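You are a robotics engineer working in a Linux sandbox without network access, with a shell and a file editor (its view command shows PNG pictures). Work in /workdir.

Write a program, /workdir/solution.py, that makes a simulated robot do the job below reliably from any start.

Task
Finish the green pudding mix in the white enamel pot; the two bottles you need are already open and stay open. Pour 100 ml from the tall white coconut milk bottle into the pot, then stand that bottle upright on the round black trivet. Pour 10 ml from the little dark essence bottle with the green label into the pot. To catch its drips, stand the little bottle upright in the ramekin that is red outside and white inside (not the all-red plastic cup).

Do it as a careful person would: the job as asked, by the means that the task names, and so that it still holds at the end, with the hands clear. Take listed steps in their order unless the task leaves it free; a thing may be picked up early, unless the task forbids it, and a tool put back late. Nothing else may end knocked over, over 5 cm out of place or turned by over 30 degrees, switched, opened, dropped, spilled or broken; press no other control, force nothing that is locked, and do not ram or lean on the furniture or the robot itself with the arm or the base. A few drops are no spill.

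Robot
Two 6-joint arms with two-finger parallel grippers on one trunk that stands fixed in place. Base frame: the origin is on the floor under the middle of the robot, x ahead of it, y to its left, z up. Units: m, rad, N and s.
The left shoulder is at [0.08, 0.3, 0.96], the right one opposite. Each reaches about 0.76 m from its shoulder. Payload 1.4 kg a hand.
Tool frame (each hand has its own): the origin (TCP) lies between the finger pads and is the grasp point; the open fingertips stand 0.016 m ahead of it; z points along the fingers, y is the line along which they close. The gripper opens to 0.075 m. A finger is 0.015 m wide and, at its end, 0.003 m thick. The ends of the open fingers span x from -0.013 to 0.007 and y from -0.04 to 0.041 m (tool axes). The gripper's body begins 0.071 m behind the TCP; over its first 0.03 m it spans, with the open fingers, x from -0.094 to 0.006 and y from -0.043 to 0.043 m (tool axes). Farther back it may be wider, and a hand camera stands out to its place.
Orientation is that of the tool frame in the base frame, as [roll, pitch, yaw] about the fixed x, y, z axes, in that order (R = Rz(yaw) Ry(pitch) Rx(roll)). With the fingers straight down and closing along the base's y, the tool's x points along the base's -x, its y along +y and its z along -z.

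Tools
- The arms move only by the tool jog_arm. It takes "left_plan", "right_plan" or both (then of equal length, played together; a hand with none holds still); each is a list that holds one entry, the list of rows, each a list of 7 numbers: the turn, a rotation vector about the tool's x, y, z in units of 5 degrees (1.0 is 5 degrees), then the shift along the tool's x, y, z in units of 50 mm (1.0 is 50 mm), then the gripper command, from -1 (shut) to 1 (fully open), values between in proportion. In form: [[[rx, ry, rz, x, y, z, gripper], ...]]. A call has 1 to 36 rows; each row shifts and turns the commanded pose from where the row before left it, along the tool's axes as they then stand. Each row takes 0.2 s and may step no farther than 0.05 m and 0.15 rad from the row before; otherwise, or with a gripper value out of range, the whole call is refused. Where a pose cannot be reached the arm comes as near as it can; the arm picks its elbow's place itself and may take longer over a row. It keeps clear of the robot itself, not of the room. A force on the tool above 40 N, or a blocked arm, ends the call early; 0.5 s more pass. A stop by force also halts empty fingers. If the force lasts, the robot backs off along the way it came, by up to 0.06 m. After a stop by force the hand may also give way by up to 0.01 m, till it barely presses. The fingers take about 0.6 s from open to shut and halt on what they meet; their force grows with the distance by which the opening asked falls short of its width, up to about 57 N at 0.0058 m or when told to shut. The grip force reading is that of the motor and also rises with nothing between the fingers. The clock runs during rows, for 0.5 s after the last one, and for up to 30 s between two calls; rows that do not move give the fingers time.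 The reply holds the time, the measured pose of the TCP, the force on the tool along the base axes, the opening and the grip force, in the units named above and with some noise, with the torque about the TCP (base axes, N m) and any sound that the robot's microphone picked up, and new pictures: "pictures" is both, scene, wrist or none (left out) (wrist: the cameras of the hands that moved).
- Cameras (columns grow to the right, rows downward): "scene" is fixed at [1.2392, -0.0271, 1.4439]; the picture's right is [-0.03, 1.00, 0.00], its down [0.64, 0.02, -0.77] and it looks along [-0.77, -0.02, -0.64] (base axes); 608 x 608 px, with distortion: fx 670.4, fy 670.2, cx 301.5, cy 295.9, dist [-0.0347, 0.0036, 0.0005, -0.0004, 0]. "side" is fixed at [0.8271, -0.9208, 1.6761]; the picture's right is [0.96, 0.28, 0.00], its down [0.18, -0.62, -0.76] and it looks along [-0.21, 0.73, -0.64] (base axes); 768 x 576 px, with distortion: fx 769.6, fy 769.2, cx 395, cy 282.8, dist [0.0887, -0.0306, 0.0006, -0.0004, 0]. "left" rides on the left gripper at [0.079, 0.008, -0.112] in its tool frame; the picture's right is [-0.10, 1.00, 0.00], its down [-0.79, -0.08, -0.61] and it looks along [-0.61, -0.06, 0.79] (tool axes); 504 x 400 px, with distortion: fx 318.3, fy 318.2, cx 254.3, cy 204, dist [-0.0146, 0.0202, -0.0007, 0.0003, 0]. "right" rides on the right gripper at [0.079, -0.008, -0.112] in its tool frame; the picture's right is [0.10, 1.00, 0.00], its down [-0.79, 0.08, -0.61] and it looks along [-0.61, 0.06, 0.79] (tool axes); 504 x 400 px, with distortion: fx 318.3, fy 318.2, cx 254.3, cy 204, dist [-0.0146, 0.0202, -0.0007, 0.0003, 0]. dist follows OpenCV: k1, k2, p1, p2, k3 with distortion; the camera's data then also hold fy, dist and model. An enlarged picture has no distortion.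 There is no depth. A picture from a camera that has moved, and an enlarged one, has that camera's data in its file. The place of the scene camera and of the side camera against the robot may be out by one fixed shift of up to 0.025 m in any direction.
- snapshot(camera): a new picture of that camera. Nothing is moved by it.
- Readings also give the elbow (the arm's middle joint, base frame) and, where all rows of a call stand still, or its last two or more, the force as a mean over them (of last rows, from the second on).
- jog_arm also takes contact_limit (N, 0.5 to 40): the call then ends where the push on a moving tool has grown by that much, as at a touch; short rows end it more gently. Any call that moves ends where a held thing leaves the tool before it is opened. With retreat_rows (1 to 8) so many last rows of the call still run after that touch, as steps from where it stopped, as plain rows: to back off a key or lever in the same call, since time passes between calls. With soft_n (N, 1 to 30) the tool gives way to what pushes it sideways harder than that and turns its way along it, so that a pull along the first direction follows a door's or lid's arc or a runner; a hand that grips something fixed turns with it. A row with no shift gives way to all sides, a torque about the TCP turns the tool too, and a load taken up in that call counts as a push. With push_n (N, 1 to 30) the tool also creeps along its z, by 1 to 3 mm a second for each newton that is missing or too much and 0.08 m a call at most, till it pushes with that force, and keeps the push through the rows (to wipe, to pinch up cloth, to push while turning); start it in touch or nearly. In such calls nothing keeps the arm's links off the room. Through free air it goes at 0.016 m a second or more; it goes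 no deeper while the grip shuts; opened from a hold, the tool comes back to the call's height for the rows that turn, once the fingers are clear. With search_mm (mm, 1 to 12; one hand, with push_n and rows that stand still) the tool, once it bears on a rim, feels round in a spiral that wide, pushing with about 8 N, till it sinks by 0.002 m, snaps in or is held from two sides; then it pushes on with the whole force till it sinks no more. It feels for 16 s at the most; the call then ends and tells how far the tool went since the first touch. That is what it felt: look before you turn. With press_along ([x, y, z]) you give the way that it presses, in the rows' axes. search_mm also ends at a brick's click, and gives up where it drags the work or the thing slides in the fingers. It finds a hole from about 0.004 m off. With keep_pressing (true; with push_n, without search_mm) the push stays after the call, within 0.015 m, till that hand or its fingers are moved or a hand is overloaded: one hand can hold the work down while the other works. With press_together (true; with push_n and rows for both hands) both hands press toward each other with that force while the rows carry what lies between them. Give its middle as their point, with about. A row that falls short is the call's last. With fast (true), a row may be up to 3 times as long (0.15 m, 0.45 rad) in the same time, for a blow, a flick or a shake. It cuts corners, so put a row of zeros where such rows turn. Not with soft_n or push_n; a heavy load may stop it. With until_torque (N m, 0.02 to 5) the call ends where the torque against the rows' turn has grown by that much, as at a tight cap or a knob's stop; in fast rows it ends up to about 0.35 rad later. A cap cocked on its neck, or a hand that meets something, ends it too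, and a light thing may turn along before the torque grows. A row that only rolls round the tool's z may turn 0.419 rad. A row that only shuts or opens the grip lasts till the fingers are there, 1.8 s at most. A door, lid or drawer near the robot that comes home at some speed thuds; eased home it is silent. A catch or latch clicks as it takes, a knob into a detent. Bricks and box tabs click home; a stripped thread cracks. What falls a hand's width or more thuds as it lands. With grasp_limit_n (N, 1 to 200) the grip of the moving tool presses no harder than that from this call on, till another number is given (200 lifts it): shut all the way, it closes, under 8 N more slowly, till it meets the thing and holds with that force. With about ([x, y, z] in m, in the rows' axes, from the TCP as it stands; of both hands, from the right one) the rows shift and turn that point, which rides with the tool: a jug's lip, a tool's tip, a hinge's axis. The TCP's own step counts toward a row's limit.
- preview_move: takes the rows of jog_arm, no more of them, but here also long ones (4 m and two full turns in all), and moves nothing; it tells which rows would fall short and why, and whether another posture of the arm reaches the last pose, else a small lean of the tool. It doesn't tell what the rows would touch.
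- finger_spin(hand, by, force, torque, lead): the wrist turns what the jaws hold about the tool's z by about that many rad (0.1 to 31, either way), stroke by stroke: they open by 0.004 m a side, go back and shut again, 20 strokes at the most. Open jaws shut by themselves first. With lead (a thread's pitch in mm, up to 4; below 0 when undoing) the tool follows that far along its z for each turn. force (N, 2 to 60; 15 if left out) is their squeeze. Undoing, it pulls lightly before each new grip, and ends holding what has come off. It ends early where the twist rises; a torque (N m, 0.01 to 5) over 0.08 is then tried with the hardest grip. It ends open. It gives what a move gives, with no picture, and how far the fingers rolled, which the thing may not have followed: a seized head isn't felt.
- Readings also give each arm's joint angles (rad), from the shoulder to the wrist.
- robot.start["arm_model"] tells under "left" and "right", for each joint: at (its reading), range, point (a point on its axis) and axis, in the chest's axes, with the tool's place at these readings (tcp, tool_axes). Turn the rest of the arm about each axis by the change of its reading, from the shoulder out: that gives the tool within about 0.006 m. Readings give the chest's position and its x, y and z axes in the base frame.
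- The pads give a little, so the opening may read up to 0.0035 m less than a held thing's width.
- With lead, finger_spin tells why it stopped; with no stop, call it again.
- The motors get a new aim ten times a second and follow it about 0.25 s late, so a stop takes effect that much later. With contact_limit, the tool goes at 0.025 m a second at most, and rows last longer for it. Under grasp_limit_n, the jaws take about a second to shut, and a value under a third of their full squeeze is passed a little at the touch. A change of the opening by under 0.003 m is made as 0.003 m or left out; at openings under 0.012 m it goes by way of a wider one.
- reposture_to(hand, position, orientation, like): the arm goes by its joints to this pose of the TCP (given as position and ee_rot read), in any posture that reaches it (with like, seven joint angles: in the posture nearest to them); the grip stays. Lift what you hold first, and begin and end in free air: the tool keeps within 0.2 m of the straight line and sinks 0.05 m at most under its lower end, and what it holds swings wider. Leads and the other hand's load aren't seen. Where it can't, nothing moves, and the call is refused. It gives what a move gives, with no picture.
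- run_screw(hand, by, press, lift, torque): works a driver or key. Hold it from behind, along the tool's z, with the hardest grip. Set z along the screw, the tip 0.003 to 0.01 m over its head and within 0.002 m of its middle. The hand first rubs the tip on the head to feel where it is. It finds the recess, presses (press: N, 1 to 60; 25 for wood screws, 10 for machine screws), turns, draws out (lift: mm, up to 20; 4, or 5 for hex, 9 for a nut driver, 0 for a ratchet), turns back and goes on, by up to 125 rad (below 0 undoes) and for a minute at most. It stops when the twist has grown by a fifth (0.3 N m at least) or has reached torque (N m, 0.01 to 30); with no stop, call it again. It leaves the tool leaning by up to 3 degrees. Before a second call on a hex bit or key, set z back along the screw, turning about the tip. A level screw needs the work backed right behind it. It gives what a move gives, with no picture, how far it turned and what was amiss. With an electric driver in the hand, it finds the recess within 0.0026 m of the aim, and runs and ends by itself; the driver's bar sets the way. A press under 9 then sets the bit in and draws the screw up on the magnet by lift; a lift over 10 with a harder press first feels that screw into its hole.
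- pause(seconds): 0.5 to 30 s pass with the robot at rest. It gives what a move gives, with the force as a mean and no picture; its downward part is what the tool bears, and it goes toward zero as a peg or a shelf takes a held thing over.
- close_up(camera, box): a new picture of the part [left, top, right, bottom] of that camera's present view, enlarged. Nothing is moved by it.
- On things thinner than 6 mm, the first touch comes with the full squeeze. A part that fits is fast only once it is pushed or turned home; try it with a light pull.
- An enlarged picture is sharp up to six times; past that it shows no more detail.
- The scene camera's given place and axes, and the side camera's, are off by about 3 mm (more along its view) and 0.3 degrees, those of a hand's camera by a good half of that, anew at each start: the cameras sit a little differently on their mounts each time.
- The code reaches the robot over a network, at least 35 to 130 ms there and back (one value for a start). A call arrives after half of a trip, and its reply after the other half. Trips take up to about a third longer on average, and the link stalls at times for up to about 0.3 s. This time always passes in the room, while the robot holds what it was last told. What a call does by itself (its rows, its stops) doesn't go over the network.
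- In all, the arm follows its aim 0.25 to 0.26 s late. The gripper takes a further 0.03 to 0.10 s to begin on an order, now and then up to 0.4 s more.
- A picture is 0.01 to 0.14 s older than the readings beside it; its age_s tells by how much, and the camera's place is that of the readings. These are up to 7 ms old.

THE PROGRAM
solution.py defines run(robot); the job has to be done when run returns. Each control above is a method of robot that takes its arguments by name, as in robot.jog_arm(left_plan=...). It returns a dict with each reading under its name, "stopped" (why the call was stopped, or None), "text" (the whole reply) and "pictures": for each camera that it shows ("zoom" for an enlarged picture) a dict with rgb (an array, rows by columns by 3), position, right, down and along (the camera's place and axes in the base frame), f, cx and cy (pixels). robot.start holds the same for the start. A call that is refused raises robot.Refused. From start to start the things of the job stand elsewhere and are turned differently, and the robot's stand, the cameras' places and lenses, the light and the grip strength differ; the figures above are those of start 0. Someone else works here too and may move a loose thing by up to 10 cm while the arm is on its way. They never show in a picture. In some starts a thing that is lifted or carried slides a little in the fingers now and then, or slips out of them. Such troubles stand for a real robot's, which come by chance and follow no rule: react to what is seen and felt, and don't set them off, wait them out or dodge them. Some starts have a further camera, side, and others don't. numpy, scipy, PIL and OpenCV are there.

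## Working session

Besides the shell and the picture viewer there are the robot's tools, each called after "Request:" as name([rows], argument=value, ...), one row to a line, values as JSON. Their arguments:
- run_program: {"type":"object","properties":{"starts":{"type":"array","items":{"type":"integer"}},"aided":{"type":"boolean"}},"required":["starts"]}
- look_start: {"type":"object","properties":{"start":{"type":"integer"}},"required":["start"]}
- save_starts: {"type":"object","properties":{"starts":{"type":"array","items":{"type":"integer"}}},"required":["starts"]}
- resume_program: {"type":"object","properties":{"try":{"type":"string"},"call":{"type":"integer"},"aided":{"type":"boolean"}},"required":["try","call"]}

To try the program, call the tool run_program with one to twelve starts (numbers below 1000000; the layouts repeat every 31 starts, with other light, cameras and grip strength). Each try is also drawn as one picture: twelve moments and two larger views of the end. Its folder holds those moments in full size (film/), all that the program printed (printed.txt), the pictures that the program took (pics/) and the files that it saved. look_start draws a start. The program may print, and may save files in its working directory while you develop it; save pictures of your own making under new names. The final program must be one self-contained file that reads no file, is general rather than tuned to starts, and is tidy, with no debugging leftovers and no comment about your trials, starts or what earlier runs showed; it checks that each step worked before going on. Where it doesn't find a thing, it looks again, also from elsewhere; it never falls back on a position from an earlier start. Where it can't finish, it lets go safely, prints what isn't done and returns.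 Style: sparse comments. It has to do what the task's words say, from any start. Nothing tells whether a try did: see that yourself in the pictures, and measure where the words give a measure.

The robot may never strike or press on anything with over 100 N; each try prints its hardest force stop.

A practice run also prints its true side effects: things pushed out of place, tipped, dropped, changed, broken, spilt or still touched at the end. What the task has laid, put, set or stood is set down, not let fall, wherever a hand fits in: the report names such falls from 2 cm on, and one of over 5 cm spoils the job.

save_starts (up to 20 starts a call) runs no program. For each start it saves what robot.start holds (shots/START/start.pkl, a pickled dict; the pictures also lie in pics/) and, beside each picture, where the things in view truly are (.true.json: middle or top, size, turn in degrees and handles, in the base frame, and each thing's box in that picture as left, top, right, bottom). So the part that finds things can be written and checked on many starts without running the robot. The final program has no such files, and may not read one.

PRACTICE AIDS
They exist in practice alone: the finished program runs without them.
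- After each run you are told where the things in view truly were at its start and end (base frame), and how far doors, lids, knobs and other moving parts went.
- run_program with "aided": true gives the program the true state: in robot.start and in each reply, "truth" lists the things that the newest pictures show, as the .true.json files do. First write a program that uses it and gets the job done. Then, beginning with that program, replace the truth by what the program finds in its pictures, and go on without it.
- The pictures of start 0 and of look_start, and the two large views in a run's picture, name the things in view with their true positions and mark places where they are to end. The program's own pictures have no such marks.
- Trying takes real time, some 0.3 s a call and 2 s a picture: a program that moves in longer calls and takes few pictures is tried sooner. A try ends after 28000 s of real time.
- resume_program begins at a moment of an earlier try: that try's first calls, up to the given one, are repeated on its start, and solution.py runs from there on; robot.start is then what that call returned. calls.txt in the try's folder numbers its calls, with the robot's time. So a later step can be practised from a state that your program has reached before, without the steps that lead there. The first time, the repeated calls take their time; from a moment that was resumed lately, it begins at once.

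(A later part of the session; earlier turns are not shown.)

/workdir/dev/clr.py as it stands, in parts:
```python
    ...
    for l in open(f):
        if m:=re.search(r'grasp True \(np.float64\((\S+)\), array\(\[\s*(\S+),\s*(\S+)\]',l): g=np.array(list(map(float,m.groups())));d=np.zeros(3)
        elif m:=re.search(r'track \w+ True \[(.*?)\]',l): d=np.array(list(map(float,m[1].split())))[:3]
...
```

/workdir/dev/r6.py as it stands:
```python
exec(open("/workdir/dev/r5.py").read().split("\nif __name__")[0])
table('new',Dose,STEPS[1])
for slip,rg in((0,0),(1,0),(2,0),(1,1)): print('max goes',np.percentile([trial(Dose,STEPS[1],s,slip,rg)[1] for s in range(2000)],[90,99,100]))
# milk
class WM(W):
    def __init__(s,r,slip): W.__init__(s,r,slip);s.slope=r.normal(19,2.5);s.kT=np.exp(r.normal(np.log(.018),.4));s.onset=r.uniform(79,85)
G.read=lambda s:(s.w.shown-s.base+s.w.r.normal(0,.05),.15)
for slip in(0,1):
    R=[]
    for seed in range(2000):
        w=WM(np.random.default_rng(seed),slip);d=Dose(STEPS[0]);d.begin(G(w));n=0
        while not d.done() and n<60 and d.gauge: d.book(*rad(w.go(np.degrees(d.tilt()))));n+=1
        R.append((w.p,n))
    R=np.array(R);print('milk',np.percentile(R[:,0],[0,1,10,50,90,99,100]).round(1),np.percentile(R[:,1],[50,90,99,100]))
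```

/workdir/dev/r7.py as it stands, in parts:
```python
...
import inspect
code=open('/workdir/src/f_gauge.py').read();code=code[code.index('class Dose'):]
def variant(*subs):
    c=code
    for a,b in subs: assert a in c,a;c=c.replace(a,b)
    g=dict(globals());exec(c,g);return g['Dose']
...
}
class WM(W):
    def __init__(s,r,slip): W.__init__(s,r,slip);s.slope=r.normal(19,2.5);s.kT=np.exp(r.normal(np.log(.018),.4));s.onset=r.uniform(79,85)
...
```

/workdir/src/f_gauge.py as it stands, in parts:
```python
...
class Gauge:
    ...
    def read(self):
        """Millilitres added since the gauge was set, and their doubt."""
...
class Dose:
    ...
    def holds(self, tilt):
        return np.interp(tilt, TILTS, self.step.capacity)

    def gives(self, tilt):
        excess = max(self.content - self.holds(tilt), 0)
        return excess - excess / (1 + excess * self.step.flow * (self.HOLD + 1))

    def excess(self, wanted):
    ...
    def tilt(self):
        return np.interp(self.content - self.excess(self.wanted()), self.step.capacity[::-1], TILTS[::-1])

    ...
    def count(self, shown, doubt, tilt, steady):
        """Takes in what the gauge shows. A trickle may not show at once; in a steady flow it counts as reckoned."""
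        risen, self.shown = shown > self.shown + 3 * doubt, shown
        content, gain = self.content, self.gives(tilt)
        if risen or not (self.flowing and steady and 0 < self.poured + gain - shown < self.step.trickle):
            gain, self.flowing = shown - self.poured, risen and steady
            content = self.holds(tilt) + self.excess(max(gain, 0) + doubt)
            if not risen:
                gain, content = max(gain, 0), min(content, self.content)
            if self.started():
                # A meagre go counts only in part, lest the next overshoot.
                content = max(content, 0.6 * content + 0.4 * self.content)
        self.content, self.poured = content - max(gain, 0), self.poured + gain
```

Request:
run_program(starts=[226,229,230,231,232,233,234,235], aided=true)

```text
start 226: the program ran to its end; ended at 276 s after 218 calls; force stops 0; side effects: pandan tipped; spilled 14 ml or g; pandan is still touched; something was spilt; picture: runs/039_start226/film.png
truly, at the start (base frame, m): coconut milk bottle middle [0.686, -0.064, 0.859], turned -45.0 degrees; enamel pot middle [0.652, 0.17, 0.806], turned -45.0 degrees; trivet top [0.636, -0.263, 0.778], turned -32.0 degrees; pandan essence bottle middle [0.446, 0.11, 0.805], turned -99.0 degrees; ramekin middle [0.366, -0.013, 0.783], turned -2.0 degrees; fluted pudding mould middle [0.352, 0.409, 0.795], turned -45.0 degrees; lid middle [0.552, 0.368, 0.767], turned -45.0 degrees; trivet middle [0.636, -0.263, 0.769], turned -32.0 degrees; banana slice middle [0.496, 0.519, 0.768], turned -167.0 degrees; banana slice middle [0.53, 0.51, 0.768], turned -178.0 degrees; banana slice middle [0.476, 0.548, 0.768], turned -150.0 degrees; banana slice middle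 [0.509, 0.553, 0.768], turned -141.0 degrees; banana slice middle [0.561, 0.525, 0.768], turned 141.0 degrees; banana slice middle [0.54, 0.55, 0.768], turned -117.0 degrees; plate for the banana slices middle [0.525, 0.561, 0.77], turned -45.0 degrees; banana slice middle [0.479, 0.582, 0.768], turned 125.0 degrees
truly, at the end (base frame, m): coconut milk bottle middle [0.643, -0.263, 0.877], turned -63.0 degrees; enamel pot middle [0.652, 0.17, 0.806], turned -45.0 degrees; pandan essence bottle middle [0.463, 0.186, 1.035], turned 34.0 degrees; ramekin middle [0.366, -0.013, 0.783], turned -2.0 degrees; lid middle [0.552, 0.368, 0.767], turned -45.0 degrees; fluted pudding mould middle [0.352, 0.409, 0.795], turned -45.0 degrees; whisk middle [0.752, 0.29, 0.784], turned -47.0 degrees; banana slice middle [0.53, 0.51, 0.768], turned -178.0 degrees; banana slice middle [0.496, 0.519, 0.768], turned -167.0 degrees; banana slice middle [0.561, 0.525, 0.768], turned 141.0 degrees; banana slice middle [0.476, 0.548, 0.768], turned -150.0 degrees
truly, parts that move: cartridge cover turns from 0 (shut) to 120 (open) degrees: -0 at the start, -0 to -0 on the way, -0 at the end; gas knob turns from 0 (shut) to 170 (open) degrees: 0 at the start, 0 to 0 on the way, 0 at the end; cartridge lock slides from 0 (shut) to 10 (open) mm: 0 at the start, 0 to 0 on the way, 0 at the end; agar box flap turns from 0 (shut) to 150 (open) degrees: -0 at the start, -0 to -0 on the way, -0 at the end; agar box flap turns from 0 (shut) to 150 (open) degrees: -0 at the start, -0 to -0 on the way, -0 at the end; agar box flap turns from 0 (shut) to 150 (open) degrees: 110 at the start, 110 to 110 on the way, 110 at the end
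milk bottle counted 97.93 shown 97.93
essence bottle counted 9.67 shown 9.25
dumped essence bottle at tilt 115 mouth [0.44 0.17 1.03]

start 229: the program ran to its end; ended at 375 s after 292 calls; force stops 0; side effects: pandan tipped; spilled 15 ml or g; pandan is still touched; something was spilt; picture: runs/039_start229/film.png
truly, at the start (base frame, m): coconut milk bottle middle [0.721, -0.099, 0.859], turned -45.0 degrees; enamel pot middle [0.636, 0.129, 0.806], turned -53.0 degrees; trivet top [0.528, -0.124, 0.778], turned 122.0 degrees; pandan essence bottle middle [0.375, 0.173, 0.805], turned 83.0 degrees; ramekin middle [0.322, 0.052, 0.783], turned 132.0 degrees; fluted pudding mould middle [0.387, 0.373, 0.795], turned -45.0 degrees; lid middle [0.587, 0.332, 0.767], turned -45.0 degrees; trivet middle [0.528, -0.124, 0.769], turned 122.0 degrees; banana slice middle [0.531, 0.484, 0.768], turned -167.0 degrees; banana slice middle [0.511, 0.512, 0.768], turned -150.0 degrees; banana slice middle [0.565, 0.475, 0.768], turned -178.0 degrees; gas knob middle [0.189, 0.456, 0.807], turned to 0.0 degrees (shut 0.0, open 170.0); cartridge lock middle [0.331, 0.56, 0.798], slid to 0.0 (shut 0.0, open 0.01); cartridge cover middle [0.312, 0.569, 0.842], turned to -0.0 degrees (shut 0.0, open 120.0); banana slice middle [0.544, 0.518, 0.768], turned -141.0 degrees; banana slice middle [0.515, 0.547, 0.768], turned 125.0 degrees
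truly, at the end (base frame, m): coconut milk bottle middle [0.53, -0.113, 0.877], turned -50.0 degrees; enamel pot middle [0.636, 0.129, 0.806], turned -53.0 degrees; trivet top [0.528, -0.124, 0.778], turned 122.0 degrees; pandan essence bottle middle [0.439, 0.189, 1.023], turned 70.0 degrees; ramekin middle [0.322, 0.052, 0.783], turned 132.0 degrees; cartridge cover middle [0.312, 0.569, 0.842], turned to -0.0 degrees (shut 0.0, open 120.0); gas knob middle [0.189, 0.456, 0.807], turned to 0.0 degrees (shut 0.0, open 170.0); cartridge lock middle [0.331, 0.56, 0.798], slid to 0.0 (shut 0.0, open 0.01); fluted pudding mould middle [0.387, 0.373, 0.795], turned -45.0 degrees; table gas stove middle [0.198, 0.643, 0.816], turned -45.0 degrees; lid middle [0.587, 0.332, 0.767], turned -45.0 degrees; banana slice middle [0.511, 0.512, 0.768], turned -150.0 degrees; banana slice middle [0.515, 0.547, 0.768], turned 125.0 degrees; banana slice middle [0.531, 0.484, 0.768], turned -167.0 degrees; banana slice middle [0.544, 0.518, 0.768], turned -141.0 degrees; banana slice middle [0.539, 0.572, 0.768], turned 68.0 degrees
truly, parts that move: gas knob turns from 0 (shut) to 170 (open) degrees: 0 at the start, 0 to 0 on the way, 0 at the end; cartridge lock slides from 0 (shut) to 10 (open) mm: 0 at the start, 0 to 0 on the way, 0 at the end; cartridge cover turns from 0 (shut) to 120 (open) degrees: -0 at the start, -0 to -0 on the way, -0 at the end; agar box flap turns from 0 (shut) to 150 (open) degrees: -0 at the start, -0 to -0 on the way, -0 at the end
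milk bottle counted 100.71 shown 100.71
essence bottle counted 10.20 shown 9.14
dumped essence bottle at tilt 117 mouth [0.4  0.2  1.03]

start 230: the program ran to its end; ended at 292 s after 197 calls; force stops 0; side effects: pandan tipped; spilled 14 ml or g; pandan is still touched; something was spilt; picture: runs/039_start230/film.png
truly, at the start (base frame, m): coconut milk bottle middle [0.792, -0.099, 0.859], turned -45.0 degrees; enamel pot middle [0.758, 0.134, 0.806], turned -45.0 degrees; trivet top [0.67, -0.245, 0.778], turned 166.0 degrees; pandan essence bottle middle [0.391, 0.088, 0.805], turned -79.0 degrees; ramekin middle [0.408, -0.03, 0.783], turned 117.0 degrees; fluted pudding mould middle [0.458, 0.373, 0.795], turned -45.0 degrees; gas knob middle [0.26, 0.456, 0.807], turned to 0.0 degrees (shut 0.0, open 170.0); cartridge cover middle [0.382, 0.569, 0.842], turned to -0.0 degrees (shut 0.0, open 120.0); cartridge lock middle [0.402, 0.56, 0.798], slid to 0.0 (shut 0.0, open 0.01); lid middle [0.658, 0.332, 0.767], turned -45.0 degrees; trivet middle [0.67, -0.245, 0.769], turned 166.0 degrees; banana slice middle [0.602, 0.484, 0.768], turned -167.0 degrees; banana slice middle [0.582, 0.512, 0.768], turned -150.0 degrees; banana slice middle [0.636, 0.475, 0.768], turned -178.0 degrees; banana slice middle [0.615, 0.518, 0.768], turned -141.0 degrees; banana slice middle [0.585, 0.547, 0.768], turned 125.0 degrees
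truly, at the end (base frame, m): coconut milk bottle middle [0.675, -0.242, 0.877], turned -47.0 degrees; enamel pot middle [0.758, 0.134, 0.806], turned -45.0 degrees; trivet top [0.67, -0.245, 0.778], turned 166.0 degrees; pandan essence bottle middle [0.374, 0.087, 1.086], turned 13.0 degrees; ramekin middle [0.408, -0.03, 0.783], turned 117.0 degrees; fluted pudding mould middle [0.458, 0.373, 0.795], turned -45.0 degrees
truly, parts that move: gas knob turns from 0 (shut) to 170 (open) degrees: 0 at the start, 0 to 0 on the way, 0 at the end; cartridge cover turns from 0 (shut) to 120 (open) degrees: -0 at the start, -0 to -0 on the way, -0 at the end; cartridge lock slides from 0 (shut) to 10 (open) mm: 0 at the start, 0 to 0 on the way, 0 at the end; agar box flap turns from 0 (shut) to 150 (open) degrees: -0 at the start, -0 to -0 on the way, -0 at the end
milk bottle counted 102.37 shown 102.37
essence bottle counted 9.62 shown 9.62
dumped essence bottle at tilt 116 mouth [0.39 0.11 1.06]

start 231: the program ran to its end; ended at 557 s after 434 calls; force stops 0; side effects: pandan tipped; spilled 13 ml or g; pandan is still touched; something was spilt; picture: runs/039_start231/film.png
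truly, at the start (base frame, m): coconut milk bottle middle [0.721, -0.099, 0.859], turned -45.0 degrees; enamel pot middle [0.687, 0.134, 0.806], turned -45.0 degrees; trivet top [0.624, -0.243, 0.778], turned -152.0 degrees; pandan essence bottle middle [0.368, 0.15, 0.805], turned -6.0 degrees; ramekin middle [0.455, -0.056, 0.783], turned 25.0 degrees; fluted pudding mould middle [0.387, 0.373, 0.795], turned -45.0 degrees; lid middle [0.587, 0.332, 0.767], turned -45.0 degrees; banana slice middle [0.531, 0.484, 0.768], turned -167.0 degrees; trivet middle [0.624, -0.243, 0.769], turned -152.0 degrees; banana slice middle [0.511, 0.512, 0.768], turned -150.0 degrees; banana slice middle [0.565, 0.475, 0.768], turned -178.0 degrees; gas knob middle [0.189, 0.456, 0.807], turned to 0.0 degrees (shut 0.0, open 170.0); cartridge lock middle [0.331, 0.56, 0.798], slid to 0.0 (shut 0.0, open 0.01); cartridge cover middle [0.312, 0.569, 0.842], turned to -0.0 degrees (shut 0.0, open 120.0); banana slice middle [0.544, 0.518, 0.768], turned -141.0 degrees; banana slice middle [0.515, 0.547, 0.768], turned 125.0 degrees
truly, at the end (base frame, m): coconut milk bottle middle [0.625, -0.239, 0.877], turned -37.0 degrees; enamel pot middle [0.687, 0.134, 0.806], turned -45.0 degrees; trivet top [0.624, -0.243, 0.778], turned -152.0 degrees; pandan essence bottle middle [0.372, 0.147, 1.046], turned -6.0 degrees; ramekin middle [0.455, -0.056, 0.783], turned 25.0 degrees; fluted pudding mould middle [0.387, 0.373, 0.795], turned -45.0 degrees; lid middle [0.587, 0.332, 0.767], turned -45.0 degrees; gas knob middle [0.189, 0.456, 0.807], turned to 0.0 degrees (shut 0.0, open 170.0)
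truly, parts that move: gas knob turns from 0 (shut) to 170 (open) degrees: 0 at the start, 0 to 0 on the way, 0 at the end; cartridge lock slides from 0 (shut) to 10 (open) mm: 0 at the start, 0 to 0 on the way, 0 at the end; cartridge cover turns from 0 (shut) to 120 (open) degrees: -0 at the start, -0 to -0 on the way, -0 at the end; agar box flap turns from 0 (shut) to 150 (open) degrees: -0 at the start, -0 to -0 on the way, -0 at the end
milk bottle counted 98.33 shown 98.33
essence bottle counted 9.64 shown 9.64
dumped essence bottle at tilt 113 mouth [0.36 0.17 1.05]

start 232: the program ran to its end; ended at 285 s after 220 calls; force stops 0; side effects: pandan tipped; spilled 14 ml or g; pandan is still touched; something was spilt; picture: runs/039_start232/film.png
truly, at the start (base frame, m): coconut milk bottle middle [0.757, -0.064, 0.859], turned -45.0 degrees; enamel pot middle [0.722, 0.17, 0.806], turned -45.0 degrees; trivet top [0.603, -0.129, 0.778], turned -55.0 degrees; pandan essence bottle middle [0.482, 0.153, 0.805], turned 52.0 degrees; ramekin middle [0.33, 0.053, 0.783], turned 150.0 degrees; fluted pudding mould middle [0.423, 0.409, 0.795], turned -45.0 degrees; lid middle [0.622, 0.368, 0.767], turned -45.0 degrees; gas knob middle [0.224, 0.492, 0.807], turned to 0.0 degrees (shut 0.0, open 170.0); trivet middle [0.603, -0.129, 0.769], turned -55.0 degrees; banana slice middle [0.567, 0.519, 0.768], turned -167.0 degrees; cartridge lock middle [0.366, 0.596, 0.798], slid to 0.0 (shut 0.0, open 0.01); cartridge cover middle [0.347, 0.604, 0.842], turned to -0.0 degrees (shut 0.0, open 120.0); banana slice middle [0.547, 0.548, 0.768], turned -150.0 degrees; banana slice middle [0.601, 0.51, 0.768], turned -178.0 degrees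; banana slice middle [0.58, 0.553, 0.768], turned -141.0 degrees; banana slice middle [0.55, 0.582, 0.768], turned 125.0 degrees
truly, at the end (base frame, m): coconut milk bottle middle [0.603, -0.129, 0.877], turned -47.0 degrees; enamel pot middle [0.722, 0.17, 0.806], turned -45.0 degrees; pandan essence bottle middle [0.515, 0.237, 1.083], turned -89.0 degrees; ramekin middle [0.33, 0.053, 0.783], turned 150.0 degrees; fluted pudding mould middle [0.423, 0.409, 0.795], turned -45.0 degrees; lid middle [0.622, 0.368, 0.767], turned -45.0 degrees; banana slice middle [0.601, 0.51, 0.768], turned -178.0 degrees; banana slice middle [0.567, 0.519, 0.768], turned -167.0 degrees; banana slice middle [0.632, 0.525, 0.768], turned 141.0 degrees; banana slice middle [0.547, 0.548, 0.768], turned -150.0 degrees; banana slice middle [0.58, 0.553, 0.768], turned -141.0 degrees
truly, parts that move: gas knob turns from 0 (shut) to 170 (open) degrees: 0 at the start, 0 to 0 on the way, 0 at the end; cartridge lock slides from 0 (shut) to 10 (open) mm: 0 at the start, 0 to 0 on the way, 0 at the end; cartridge cover turns from 0 (shut) to 120 (open) degrees: -0 at the start, -0 to -0 on the way, -0 at the end; agar box flap turns from 0 (shut) to 150 (open) degrees: -0 at the start, -0 to -0 on the way, -0 at the end
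milk bottle counted 101.00 shown 101.00
essence bottle counted 10.05 shown 10.05
dumped essence bottle at tilt 113 mouth [0.51 0.22 1.06]

start 233: the program ran to its end; ended at 299 s after 229 calls; force stops 0; side effects: pandan tipped; spilled 14 ml or g; pandan is still touched; something was spilt; picture: runs/039_start233/film.png
truly, at the start (base frame, m): coconut milk bottle middle [0.716, -0.031, 0.859], turned -143.0 degrees; enamel pot middle [0.611, 0.109, 0.806], turned 53.0 degrees; trivet top [0.617, -0.251, 0.778], turned 51.0 degrees; pandan essence bottle middle [0.332, 0.083, 0.805], turned 110.0 degrees; ramekin middle [0.426, -0.072, 0.783], turned -121.0 degrees; fluted pudding mould middle [0.387, 0.373, 0.795], turned -45.0 degrees; lid middle [0.587, 0.332, 0.767], turned -45.0 degrees; trivet middle [0.617, -0.251, 0.769], turned 51.0 degrees; banana slice middle [0.531, 0.484, 0.768], turned -167.0 degrees; banana slice middle [0.511, 0.512, 0.768], turned -150.0 degrees; banana slice middle [0.565, 0.475, 0.768], turned -178.0 degrees; gas knob middle [0.189, 0.456, 0.807], turned to 0.0 degrees (shut 0.0, open 170.0); cartridge lock middle [0.331, 0.56, 0.798], slid to 0.0 (shut 0.0, open 0.01); cartridge cover middle [0.312, 0.569, 0.842], turned to -0.0 degrees (shut 0.0, open 120.0); banana slice middle [0.544, 0.518, 0.768], turned -141.0 degrees; banana slice middle [0.515, 0.547, 0.768], turned 125.0 degrees
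truly, at the end (base frame, m): coconut milk bottle middle [0.623, -0.245, 0.877], turned -172.0 degrees; enamel pot middle [0.611, 0.109, 0.806], turned 53.0 degrees; pandan essence bottle middle [0.373, 0.068, 1.082], turned 44.0 degrees; ramekin middle [0.426, -0.072, 0.783], turned -121.0 degrees; cartridge cover middle [0.312, 0.569, 0.842], turned to -0.0 degrees (shut 0.0, open 120.0); gas knob middle [0.189, 0.456, 0.807], turned to 0.0 degrees (shut 0.0, open 170.0); cartridge lock middle [0.331, 0.56, 0.798], slid to 0.0 (shut 0.0, open 0.01); fluted pudding mould middle [0.387, 0.373, 0.795], turned -45.0 degrees; table gas stove middle [0.198, 0.643, 0.816], turned -45.0 degrees; banana slice middle [0.511, 0.512, 0.768], turned -150.0 degrees; banana slice middle [0.515, 0.547, 0.768], turned 125.0 degrees; banana slice middle [0.531, 0.484, 0.768], turned -167.0 degrees; banana slice middle [0.544, 0.518, 0.768], turned -141.0 degrees; banana slice middle [0.539, 0.572, 0.768], turned 68.0 degrees; banana slice middle [0.565, 0.475, 0.768], turned -178.0 degrees; plate for the banana slices middle [0.561, 0.525, 0.77], turned -45.0 degrees
truly, parts that move: gas knob turns from 0 (shut) to 170 (open) degrees: 0 at the start, 0 to 0 on the way, 0 at the end; cartridge lock slides from 0 (shut) to 10 (open) mm: 0 at the start, 0 to 0 on the way, 0 at the end; cartridge cover turns from 0 (shut) to 120 (open) degrees: -0 at the start, -0 to -0 on the way, -0 at the end; agar box flap turns from 0 (shut) to 150 (open) degrees: -0 at the start, -0 to -0 on the way, -0 at the end
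milk bottle counted 99.13 shown 99.13
essence bottle counted 9.81 shown 9.81
dumped essence bottle at tilt 111 mouth [0.37 0.08 1.06]

start 234: the program ran to its end; ended at 278 s after 207 calls; force stops 0; side effects: pandan tipped; spilled 14 ml or g; pandan is still touched; something was spilt; picture: runs/039_start234/film.png
truly, at the start (base frame, m): coconut milk bottle middle [0.629, -0.046, 0.859], turned -40.0 degrees; enamel pot middle [0.687, 0.134, 0.806], turned -45.0 degrees; trivet top [0.542, -0.219, 0.778], turned -134.0 degrees; pandan essence bottle middle [0.497, 0.073, 0.805], turned 17.0 degrees; ramekin middle [0.356, 0.041, 0.783], turned -40.0 degrees; fluted pudding mould middle [0.387, 0.373, 0.795], turned -45.0 degrees; trivet middle [0.542, -0.219, 0.769], turned -134.0 degrees; lid middle [0.587, 0.332, 0.767], turned -45.0 degrees; banana slice middle [0.531, 0.484, 0.768], turned -167.0 degrees; banana slice middle [0.511, 0.512, 0.768], turned -150.0 degrees; banana slice middle [0.565, 0.475, 0.768], turned -178.0 degrees; gas knob middle [0.189, 0.456, 0.807], turned to 0.0 degrees (shut 0.0, open 170.0); cartridge lock middle [0.331, 0.56, 0.798], slid to 0.0 (shut 0.0, open 0.01); cartridge cover middle [0.312, 0.569, 0.842], turned to -0.0 degrees (shut 0.0, open 120.0); banana slice middle [0.544, 0.518, 0.768], turned -141.0 degrees; banana slice middle [0.515, 0.547, 0.768], turned 125.0 degrees
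truly, at the end (base frame, m): coconut milk bottle middle [0.538, -0.214, 0.877], turned -46.0 degrees; enamel pot middle [0.687, 0.134, 0.806], turned -45.0 degrees; trivet top [0.542, -0.219, 0.778], turned -134.0 degrees; pandan essence bottle middle [0.546, 0.148, 1.064], turned -78.0 degrees; ramekin middle [0.356, 0.041, 0.783], turned -40.0 degrees; lid middle [0.587, 0.332, 0.767], turned -45.0 degrees; fluted pudding mould middle [0.387, 0.373, 0.795], turned -45.0 degrees; whisk middle [0.788, 0.255, 0.784], turned -47.0 degrees; banana slice middle [0.565, 0.475, 0.768], turned -178.0 degrees; agar box flap middle [0.781, 0.442, 0.835], turned to -0.0 degrees (shut 0.0, open 150.0); trivet middle [0.542, -0.219, 0.769], turned -134.0 degrees; banana slice middle [0.531, 0.484, 0.768], turned -167.0 degrees; lid middle [0.834, -0.014, 0.768], turned -45.0 degrees
truly, parts that move: gas knob turns from 0 (shut) to 170 (open) degrees: 0 at the start, 0 to 0 on the way, 0 at the end; cartridge lock slides from 0 (shut) to 10 (open) mm: 0 at the start, 0 to 0 on the way, 0 at the end; cartridge cover turns from 0 (shut) to 120 (open) degrees: -0 at the start, -0 to -0 on the way, -0 at the end; agar box flap turns from 0 (shut) to 150 (open) degrees: -0 at the start, -0 to -0 on the way, -0 at the end
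milk bottle counted 100.45 shown 100.45
essence bottle counted 10.43 shown 10.43
dumped essence bottle at tilt 114 mouth [0.52 0.14 1.05]

start 235: the program ran to its end; ended at 361 s after 260 calls; force stops 0; side effects: pandan tipped; spilled 14 ml or g; pandan is still touched; something was spilt; picture: runs/039_start235/film.png
truly, at the start (base frame, m): coconut milk bottle middle [0.721, -0.099, 0.859], turned -45.0 degrees; enamel pot middle [0.661, 0.101, 0.806], turned -47.0 degrees; trivet top [0.503, -0.154, 0.778], turned 31.0 degrees; pandan essence bottle middle [0.474, 0.052, 0.805], turned -2.0 degrees; ramekin middle [0.303, 0.08, 0.783], turned 86.0 degrees; fluted pudding mould middle [0.387, 0.373, 0.795], turned -45.0 degrees; trivet middle [0.503, -0.154, 0.769], turned 31.0 degrees; lid middle [0.587, 0.332, 0.767], turned -45.0 degrees; banana slice middle [0.531, 0.484, 0.768], turned -167.0 degrees; banana slice middle [0.511, 0.512, 0.768], turned -150.0 degrees; banana slice middle [0.565, 0.475, 0.768], turned -178.0 degrees; gas knob middle [0.189, 0.456, 0.807], turned to 0.0 degrees (shut 0.0, open 170.0); cartridge lock middle [0.331, 0.56, 0.798], slid to 0.0 (shut 0.0, open 0.01); cartridge cover middle [0.312, 0.569, 0.842], turned to -0.0 degrees (shut 0.0, open 120.0); banana slice middle [0.544, 0.518, 0.768], turned -141.0 degrees; gas cartridge middle [0.295, 0.564, 0.807], turned -45.0 degrees
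truly, at the end (base frame, m): coconut milk bottle middle [0.511, -0.15, 0.877], turned -51.0 degrees; enamel pot middle [0.661, 0.101, 0.806], turned -47.0 degrees; pandan essence bottle middle [0.515, 0.118, 1.08], turned -79.0 degrees; ramekin middle [0.303, 0.08, 0.783], turned 86.0 degrees; fluted pudding mould middle [0.387, 0.373, 0.795], turned -45.0 degrees; trivet middle [0.503, -0.154, 0.769], turned 31.0 degrees; whisk middle [0.788, 0.255, 0.784], turned -47.0 degrees
truly, parts that move: gas knob turns from 0 (shut) to 170 (open) degrees: 0 at the start, 0 to 0 on the way, 0 at the end; cartridge lock slides from 0 (shut) to 10 (open) mm: 0 at the start, 0 to 0 on the way, 0 at the end; cartridge cover turns from 0 (shut) to 120 (open) degrees: -0 at the start, -0 to -0 on the way, -0 at the end; agar box flap turns from 0 (shut) to 150 (open) degrees: -0 at the start, -0 to -0 on the way, -0 at the end
milk bottle counted 99.70 shown 99.70
essence bottle counted 11.26 shown 11.26
dumped essence bottle at tilt 117 mouth [0.5  0.12 1.06]
```

```bash
cd /workdir; for n in 229 231 235; do echo "== $n"; grep -v "follow\|window\|cand\|inspect\|find\|look\|refine" runs/039_start$n/log.txt | awk '/grasp True.*essence|held grasp essence/{f=1} f' | sed 's/^\[[0-9]* [0-9]*s p[0-9]*\] //; s/match //; s/track esse True//; s/roll [0-9.]* -> /\nT/; s/ +- .*//' | grep -v "held\|align\|choose\|opening\|weigh\|pour plan" | tr '\n' ' ' | sed 's/ T\([0-9]\)/\nT\1/g; s/  */ /g' | cut -c1-110 | awk '!/GAUGE -?0\.[01]/ || /set/' ; echo; done
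```

```text
== 229
 [-0.1 0.1 -0.1 0.1 0.1] 0.97 [ 0.1 -0.3 0.4 0.2 0.9] 0.94 GAUGE set 6 
T86.17 [ 0.1 -0. 0. -0. 2.3] 0.93 GAUGE 1.46 
T88.64 [ 0.1 0.3 -0.3 -0.1 2.5] 0.94 GAUGE 5.30 
T90.34 [ 1.6 1.8 -2.3 -0.2 2.3] 0.93 GAUGE 7.21 
T91.56 [ 1.8 1. -1.8 -0. 2. ] 0.92 GAUGE 8.04 
T91.96 [-4.4 0.5 0.2 0. 2.3] 0.87 GAUGE 8.10 
T92.37 [-4.4 0.7 0.4 -0.1 2.6] 0.86 GAUGE 8.05 
T93.15 [-4.3 0.7 0.3 0.1 2.6] 0.85 GAUGE 8.00 
T93.87 [-4.1 0.3 0.5 0.1 2.3] 0.87 GAUGE 8.09 
T94.53 [-3.6 0.2 1. 0.2 2. ] 0.86 GAUGE 8.77 
T94.78 [-4.4 0.3 0.3 -0.2 2.1] 0.87 GAUGE 8.78 
T89.49 
T99.75 
T117.25 Traceback (most recent call last): File "solution.py", line 1457, in run try: _run(_Robot(robot)) ~~~~

== 231
 [ 0.2 -0.4 0.7 -0.5 -0.5] 0.94 [ 1.6 -1. 1.5 -0.2 6.8] 0.90 GAUGE set 6 
T85.30 [ 3.9 -0.4 -0.4 -0.1 9.8] 0.87 GAUGE 1.47 
T87.72 [ 3.7 -0.2 -0.4 -0.5 9.9] 0.88 GAUGE 4.93 
T89.34 [ 3.7 -0.1 -0.6 -0.4 10.7] 0.86 GAUGE 5.39 
T90.89 [ 3.5 -0.2 -0.6 -0.2 10.5] 0.88 GAUGE 6.90 
T92.17 [ 3.4 -0.2 -0.5 -0.5 10.2] 0.89 GAUGE 7.59 
T92.96 [ 3.1 0.6 -1.4 -0.3 10.7] 0.86 GAUGE 8.57 
T93.12 [ 3.5 -0.1 -0.5 -0.3 10.6] 0.86 GAUGE 9.26 
T89.88 
T100.12 
T113.23 Traceback (most recent call last): File "solution.py", line 1457, in run try: _run(_Robot(robot)) ~~~~

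== 235
 [ 0. -0.2 -0.1 0.2 -0. ] 0.99 [ 2.9 -1.1 -0.5 0.6 -0.8] 0.98 GAUGE set 4 
T80.58 [ 8.7 -3.1 3.9 0.5 -3.3] 0.96 GAUGE -0.09 [-1.3 0.3 0.7 0.2 -3.5] 0.97 [-1.3 0.6 0.4 0.3 -3.5] 0.98 set
T85.96 [ 1.2 -0.6 -0.5 -0. 0.9] 0.97 GAUGE 3.13 
T88.39 [ 1.2 -0.5 -0.7 0.1 0.9] 0.98 GAUGE 7.09 
T89.85 [ 1.3 -0.6 -0.8 0.1 0.4] 0.98 GAUGE 10.79 
T89.71 
T99.86 
T117.12 Traceback (most recent call last): File "solution.py", line 1457, in run try: _run(_Robot(robot)) ~~~~
```

```bash
cd /workdir; python - <<'E'
s=open('dev/r7.py').read();i=s.index("V={");j=s.index("class WM")
B="content = max(content, 0.6 * content + 0.4 * self.content)"
s=s[:i]+f'''B={B!r}
V={{'now':variant(),
'cap.4':variant((B,"content += np.clip(0.4*(self.content-content),0,0.8*self.step.margin)")),
'half cap.5':variant((B,"content += np.clip(0.5*(self.content-content),0,self.step.margin)")),
'clip.3':variant((B,"content += np.clip(self.content-content,0,0.6*self.step.margin)")),
'credit.7':variant(("content, gain = self.content, self.gives(tilt)","content, gain = self.content, 0.7*self.gives(tilt)")),
}}
'''+s[j:]
open('dev/r8.py','w').write(s)
E
python dev/r8.py | sed 's/np.float64//g'
```

```text
now             -0.18 sd 0.47  4.7  0.4 0.1 n 7.4 | -0.13 sd 0.60  8.1  2.6 0.9 n 8.7 | +0.03 sd 0.67 10.3  4.4 1.9 n 8.5 | +0.10 sd 0.78 14.3  6.8 3.3 n15.6 | 
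   stall% [(0.0), (0.0), (0.2)] milk >5 3.5 >10 1.2 [ 8. 14. 22. 37.]
cap.4           -0.16 sd 0.49  4.9  0.8 0.2 n 7.4 | -0.08 sd 0.62  8.5  3.1 1.1 n 8.6 | +0.06 sd 0.67 10.6  4.5 2.2 n 8.3 | +0.13 sd 0.79 14.3  6.7 3.5 n15.4 | 
   stall% [(0.0), (0.0), (0.3)] milk >5 3.2 >10 1.1 [ 8. 12. 18. 24.]
half cap.5      -0.19 sd 0.48  4.9  0.7 0.2 n 7.4 | -0.12 sd 0.61  9.0  3.0 0.9 n 8.7 | +0.04 sd 0.68 10.7  4.8 1.9 n 8.4 | +0.10 sd 0.79 14.5  6.7 3.5 n15.5 | 
   stall% [(0.0), (0.0), (0.4)] milk >5 3.3 >10 1.3 [ 8. 12. 20. 26.]
clip.3          -0.18 sd 0.49  5.0  0.8 0.3 n 7.4 | -0.10 sd 0.63  9.2  3.1 1.3 n 8.6 | +0.05 sd 0.70 11.1  5.1 2.5 n 8.3 | +0.12 sd 0.79 15.3  6.7 3.4 n15.3 | 
   stall% [(0.0), (0.0), (0.2)] milk >5 2.9 >10 1.1 [ 8. 12. 17. 23.]
credit.7        -0.16 sd 0.44  3.7  0.1 0.0 n 7.5 | -0.10 sd 0.58  7.2  2.4 0.8 n 8.9 | +0.06 sd 0.67 10.2  4.6 2.1 n 8.6 | +0.11 sd 0.77 14.0  6.7 3.1 n15.8 | 
   stall% [(0.0), (0.0), (0.2)] milk >5 3.5 >10 1.2 [ 8. 14. 22. 37.]
```

```bash
cd /workdir; python - <<'E'
def sub(f,a,b):
    s=open(f).read(); assert s.count(a)==1,(f,a,s.count(a)); open(f,'w').write(s.replace(a,b))
sub('src/f_gauge.py','''        excess = max(self.content - self.holds(tilt), 0)
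        return excess - excess / (1 + excess * self.step.flow * (self.HOLD + 1))
''','''        """A low estimate of what runs out in one go at this tilt."""
        excess = max(self.content - self.holds(tilt), 0)
        return 0.7 * (excess - excess / (1 + excess * self.step.flow * (self.HOLD + 1)))
''')
E
python dev/r6.py | head -1; dev/build.sh dev; timeout 400 python dev/fake.py 8; dev/build.sh; cp solution.py dev/final_040.py; grep -n "truth\|open(\|pickle\|_log\|import" solution.py; awk '{if(length>m)m=length}END{print m}' solution.py; sed -n '/^class Step/,/^REST_TILT/p' solution.py; grep -n "#" solution.py | cut -c1-150
```

```text
new             -0.16 sd 0.44  3.7  0.1 0.0 n 7.5 | -0.10 sd 0.58  7.2  2.4 0.8 n 8.9 | +0.06 sd 0.67 10.2  4.6 2.1 n 8.6 | +0.11 sd 0.77 14.0  6.7 3.1 n15.8 | 
1460 solution.py
8 Measured: 100.0 of 100 ml poured from the milk bottle
Measured: 10.4 of 10 ml poured from the essence bottle
1373 solution.py
1:from collections import namedtuple
3:import cv2
4:import numpy as np
5:from scipy import ndimage, optimize
6:from scipy.spatial.transform import Rotation
137
class Step(namedtuple("Step", "bottle top millilitres margin holder floor leeway mass grips looks fullest capacity flow "
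                              "shows trickle")):
    """One bottle's part of the job.

    Top is what shows of the bottle at its holder, and leeway how far above the holder's floor it may seem to land.
    The first of the grips is the best. Looks are offsets (back, up, dip) from the grasp. Capacity gives the
    millilitres that stay in the bottle at each of the tilts, running on below zero as the tilt is read some
    degrees out; what is over that runs out at flow times its square a second. Shows is how much the gauge
    reads for a millilitre of this liquid, which tints the mix as well as raising it, and trickle how much
    of it may count as poured before the gauge shows it.
    """


TILTS = rad([60, 70, 75, 80, 85, 110])
STEPS = [
    Step(MILK, MILK, 100, 2.5, TRIVET, floor=0.018, leeway=0.04, mass=0.3,
         grips=[*(Grip(MILK, dip, 0.095, 0.0) for dip in rad([15, 10, 20, 5, 25])),
                *(Grip(MILK, dip, 0.108, 0.004) for dip in rad([15, 10, 5])), Grip(MILK, rad(5), 0.11, 0.009)],
         looks=[(0.16, 0.03, rad(27)), (0.085, 0, 0), (0.052, 0, 0)],
         fullest=350, capacity=[502, 454, 403, 313, 208, -300], flow=0.006, shows=1.0, trickle=0.0),
    Step(ESSENCE, ESSENCE_TOP, 10, 0.5, RAMEKIN, floor=0.011, leeway=0.022, mass=0.08,
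         grips=[Grip(ESSENCE, dip, 0.04, 0.007) for dip in rad([30, 33, 36, 39])],
         looks=[(0.1, 0.03, rad(15)), (0.045, 0, 0), (0, 0, 0)],
         fullest=34, capacity=[52, 44, 37, 28, 18, -22], flow=0.37, shows=0.96, trickle=3.2)]
REST_TILT, USUAL_TILT, FULL_TILT = rad([62, 87, 101])
60:    LEAST_BEND = 0.255  # a straighter elbow wobbles
445:    # Balls (x, y, z, radius) that fill the hand; those of a finger count y from its pad.
453:        self.bias = np.eye(3)  # turn from the tool's axes as read to the true ones
454:        self.droop = 0.0  # how much lower the hand truly is than read
530:                # The robot now aims at where it stopped, and has since sunk under its load.
592:            # Ease off till friction helps to bear the load, or the robot takes its sag for a blocked arm.
623:    BEAM = np.array([0.17, 0.42, 0.86])  # front, end and top of the beam that bears the arms
900:    GLARE = 0.00035  # how far the bright wall seems to reach into the mix, for each unit of log contrast
1023:                # A meagre go counts only in part, lest the next overshoot.
1039:        # White edges fade against the wall, so from near by that bottle's width doesn't tell its distance.
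1072:        self.standing = {}  # for each bottle that was set down at its holder, whether it has been seen there since
1142:                # The fixed cameras may show things farther off than they are; the hand's look will tell.
1364:        # The second round checks that all still holds, and mends what doesn't.
```

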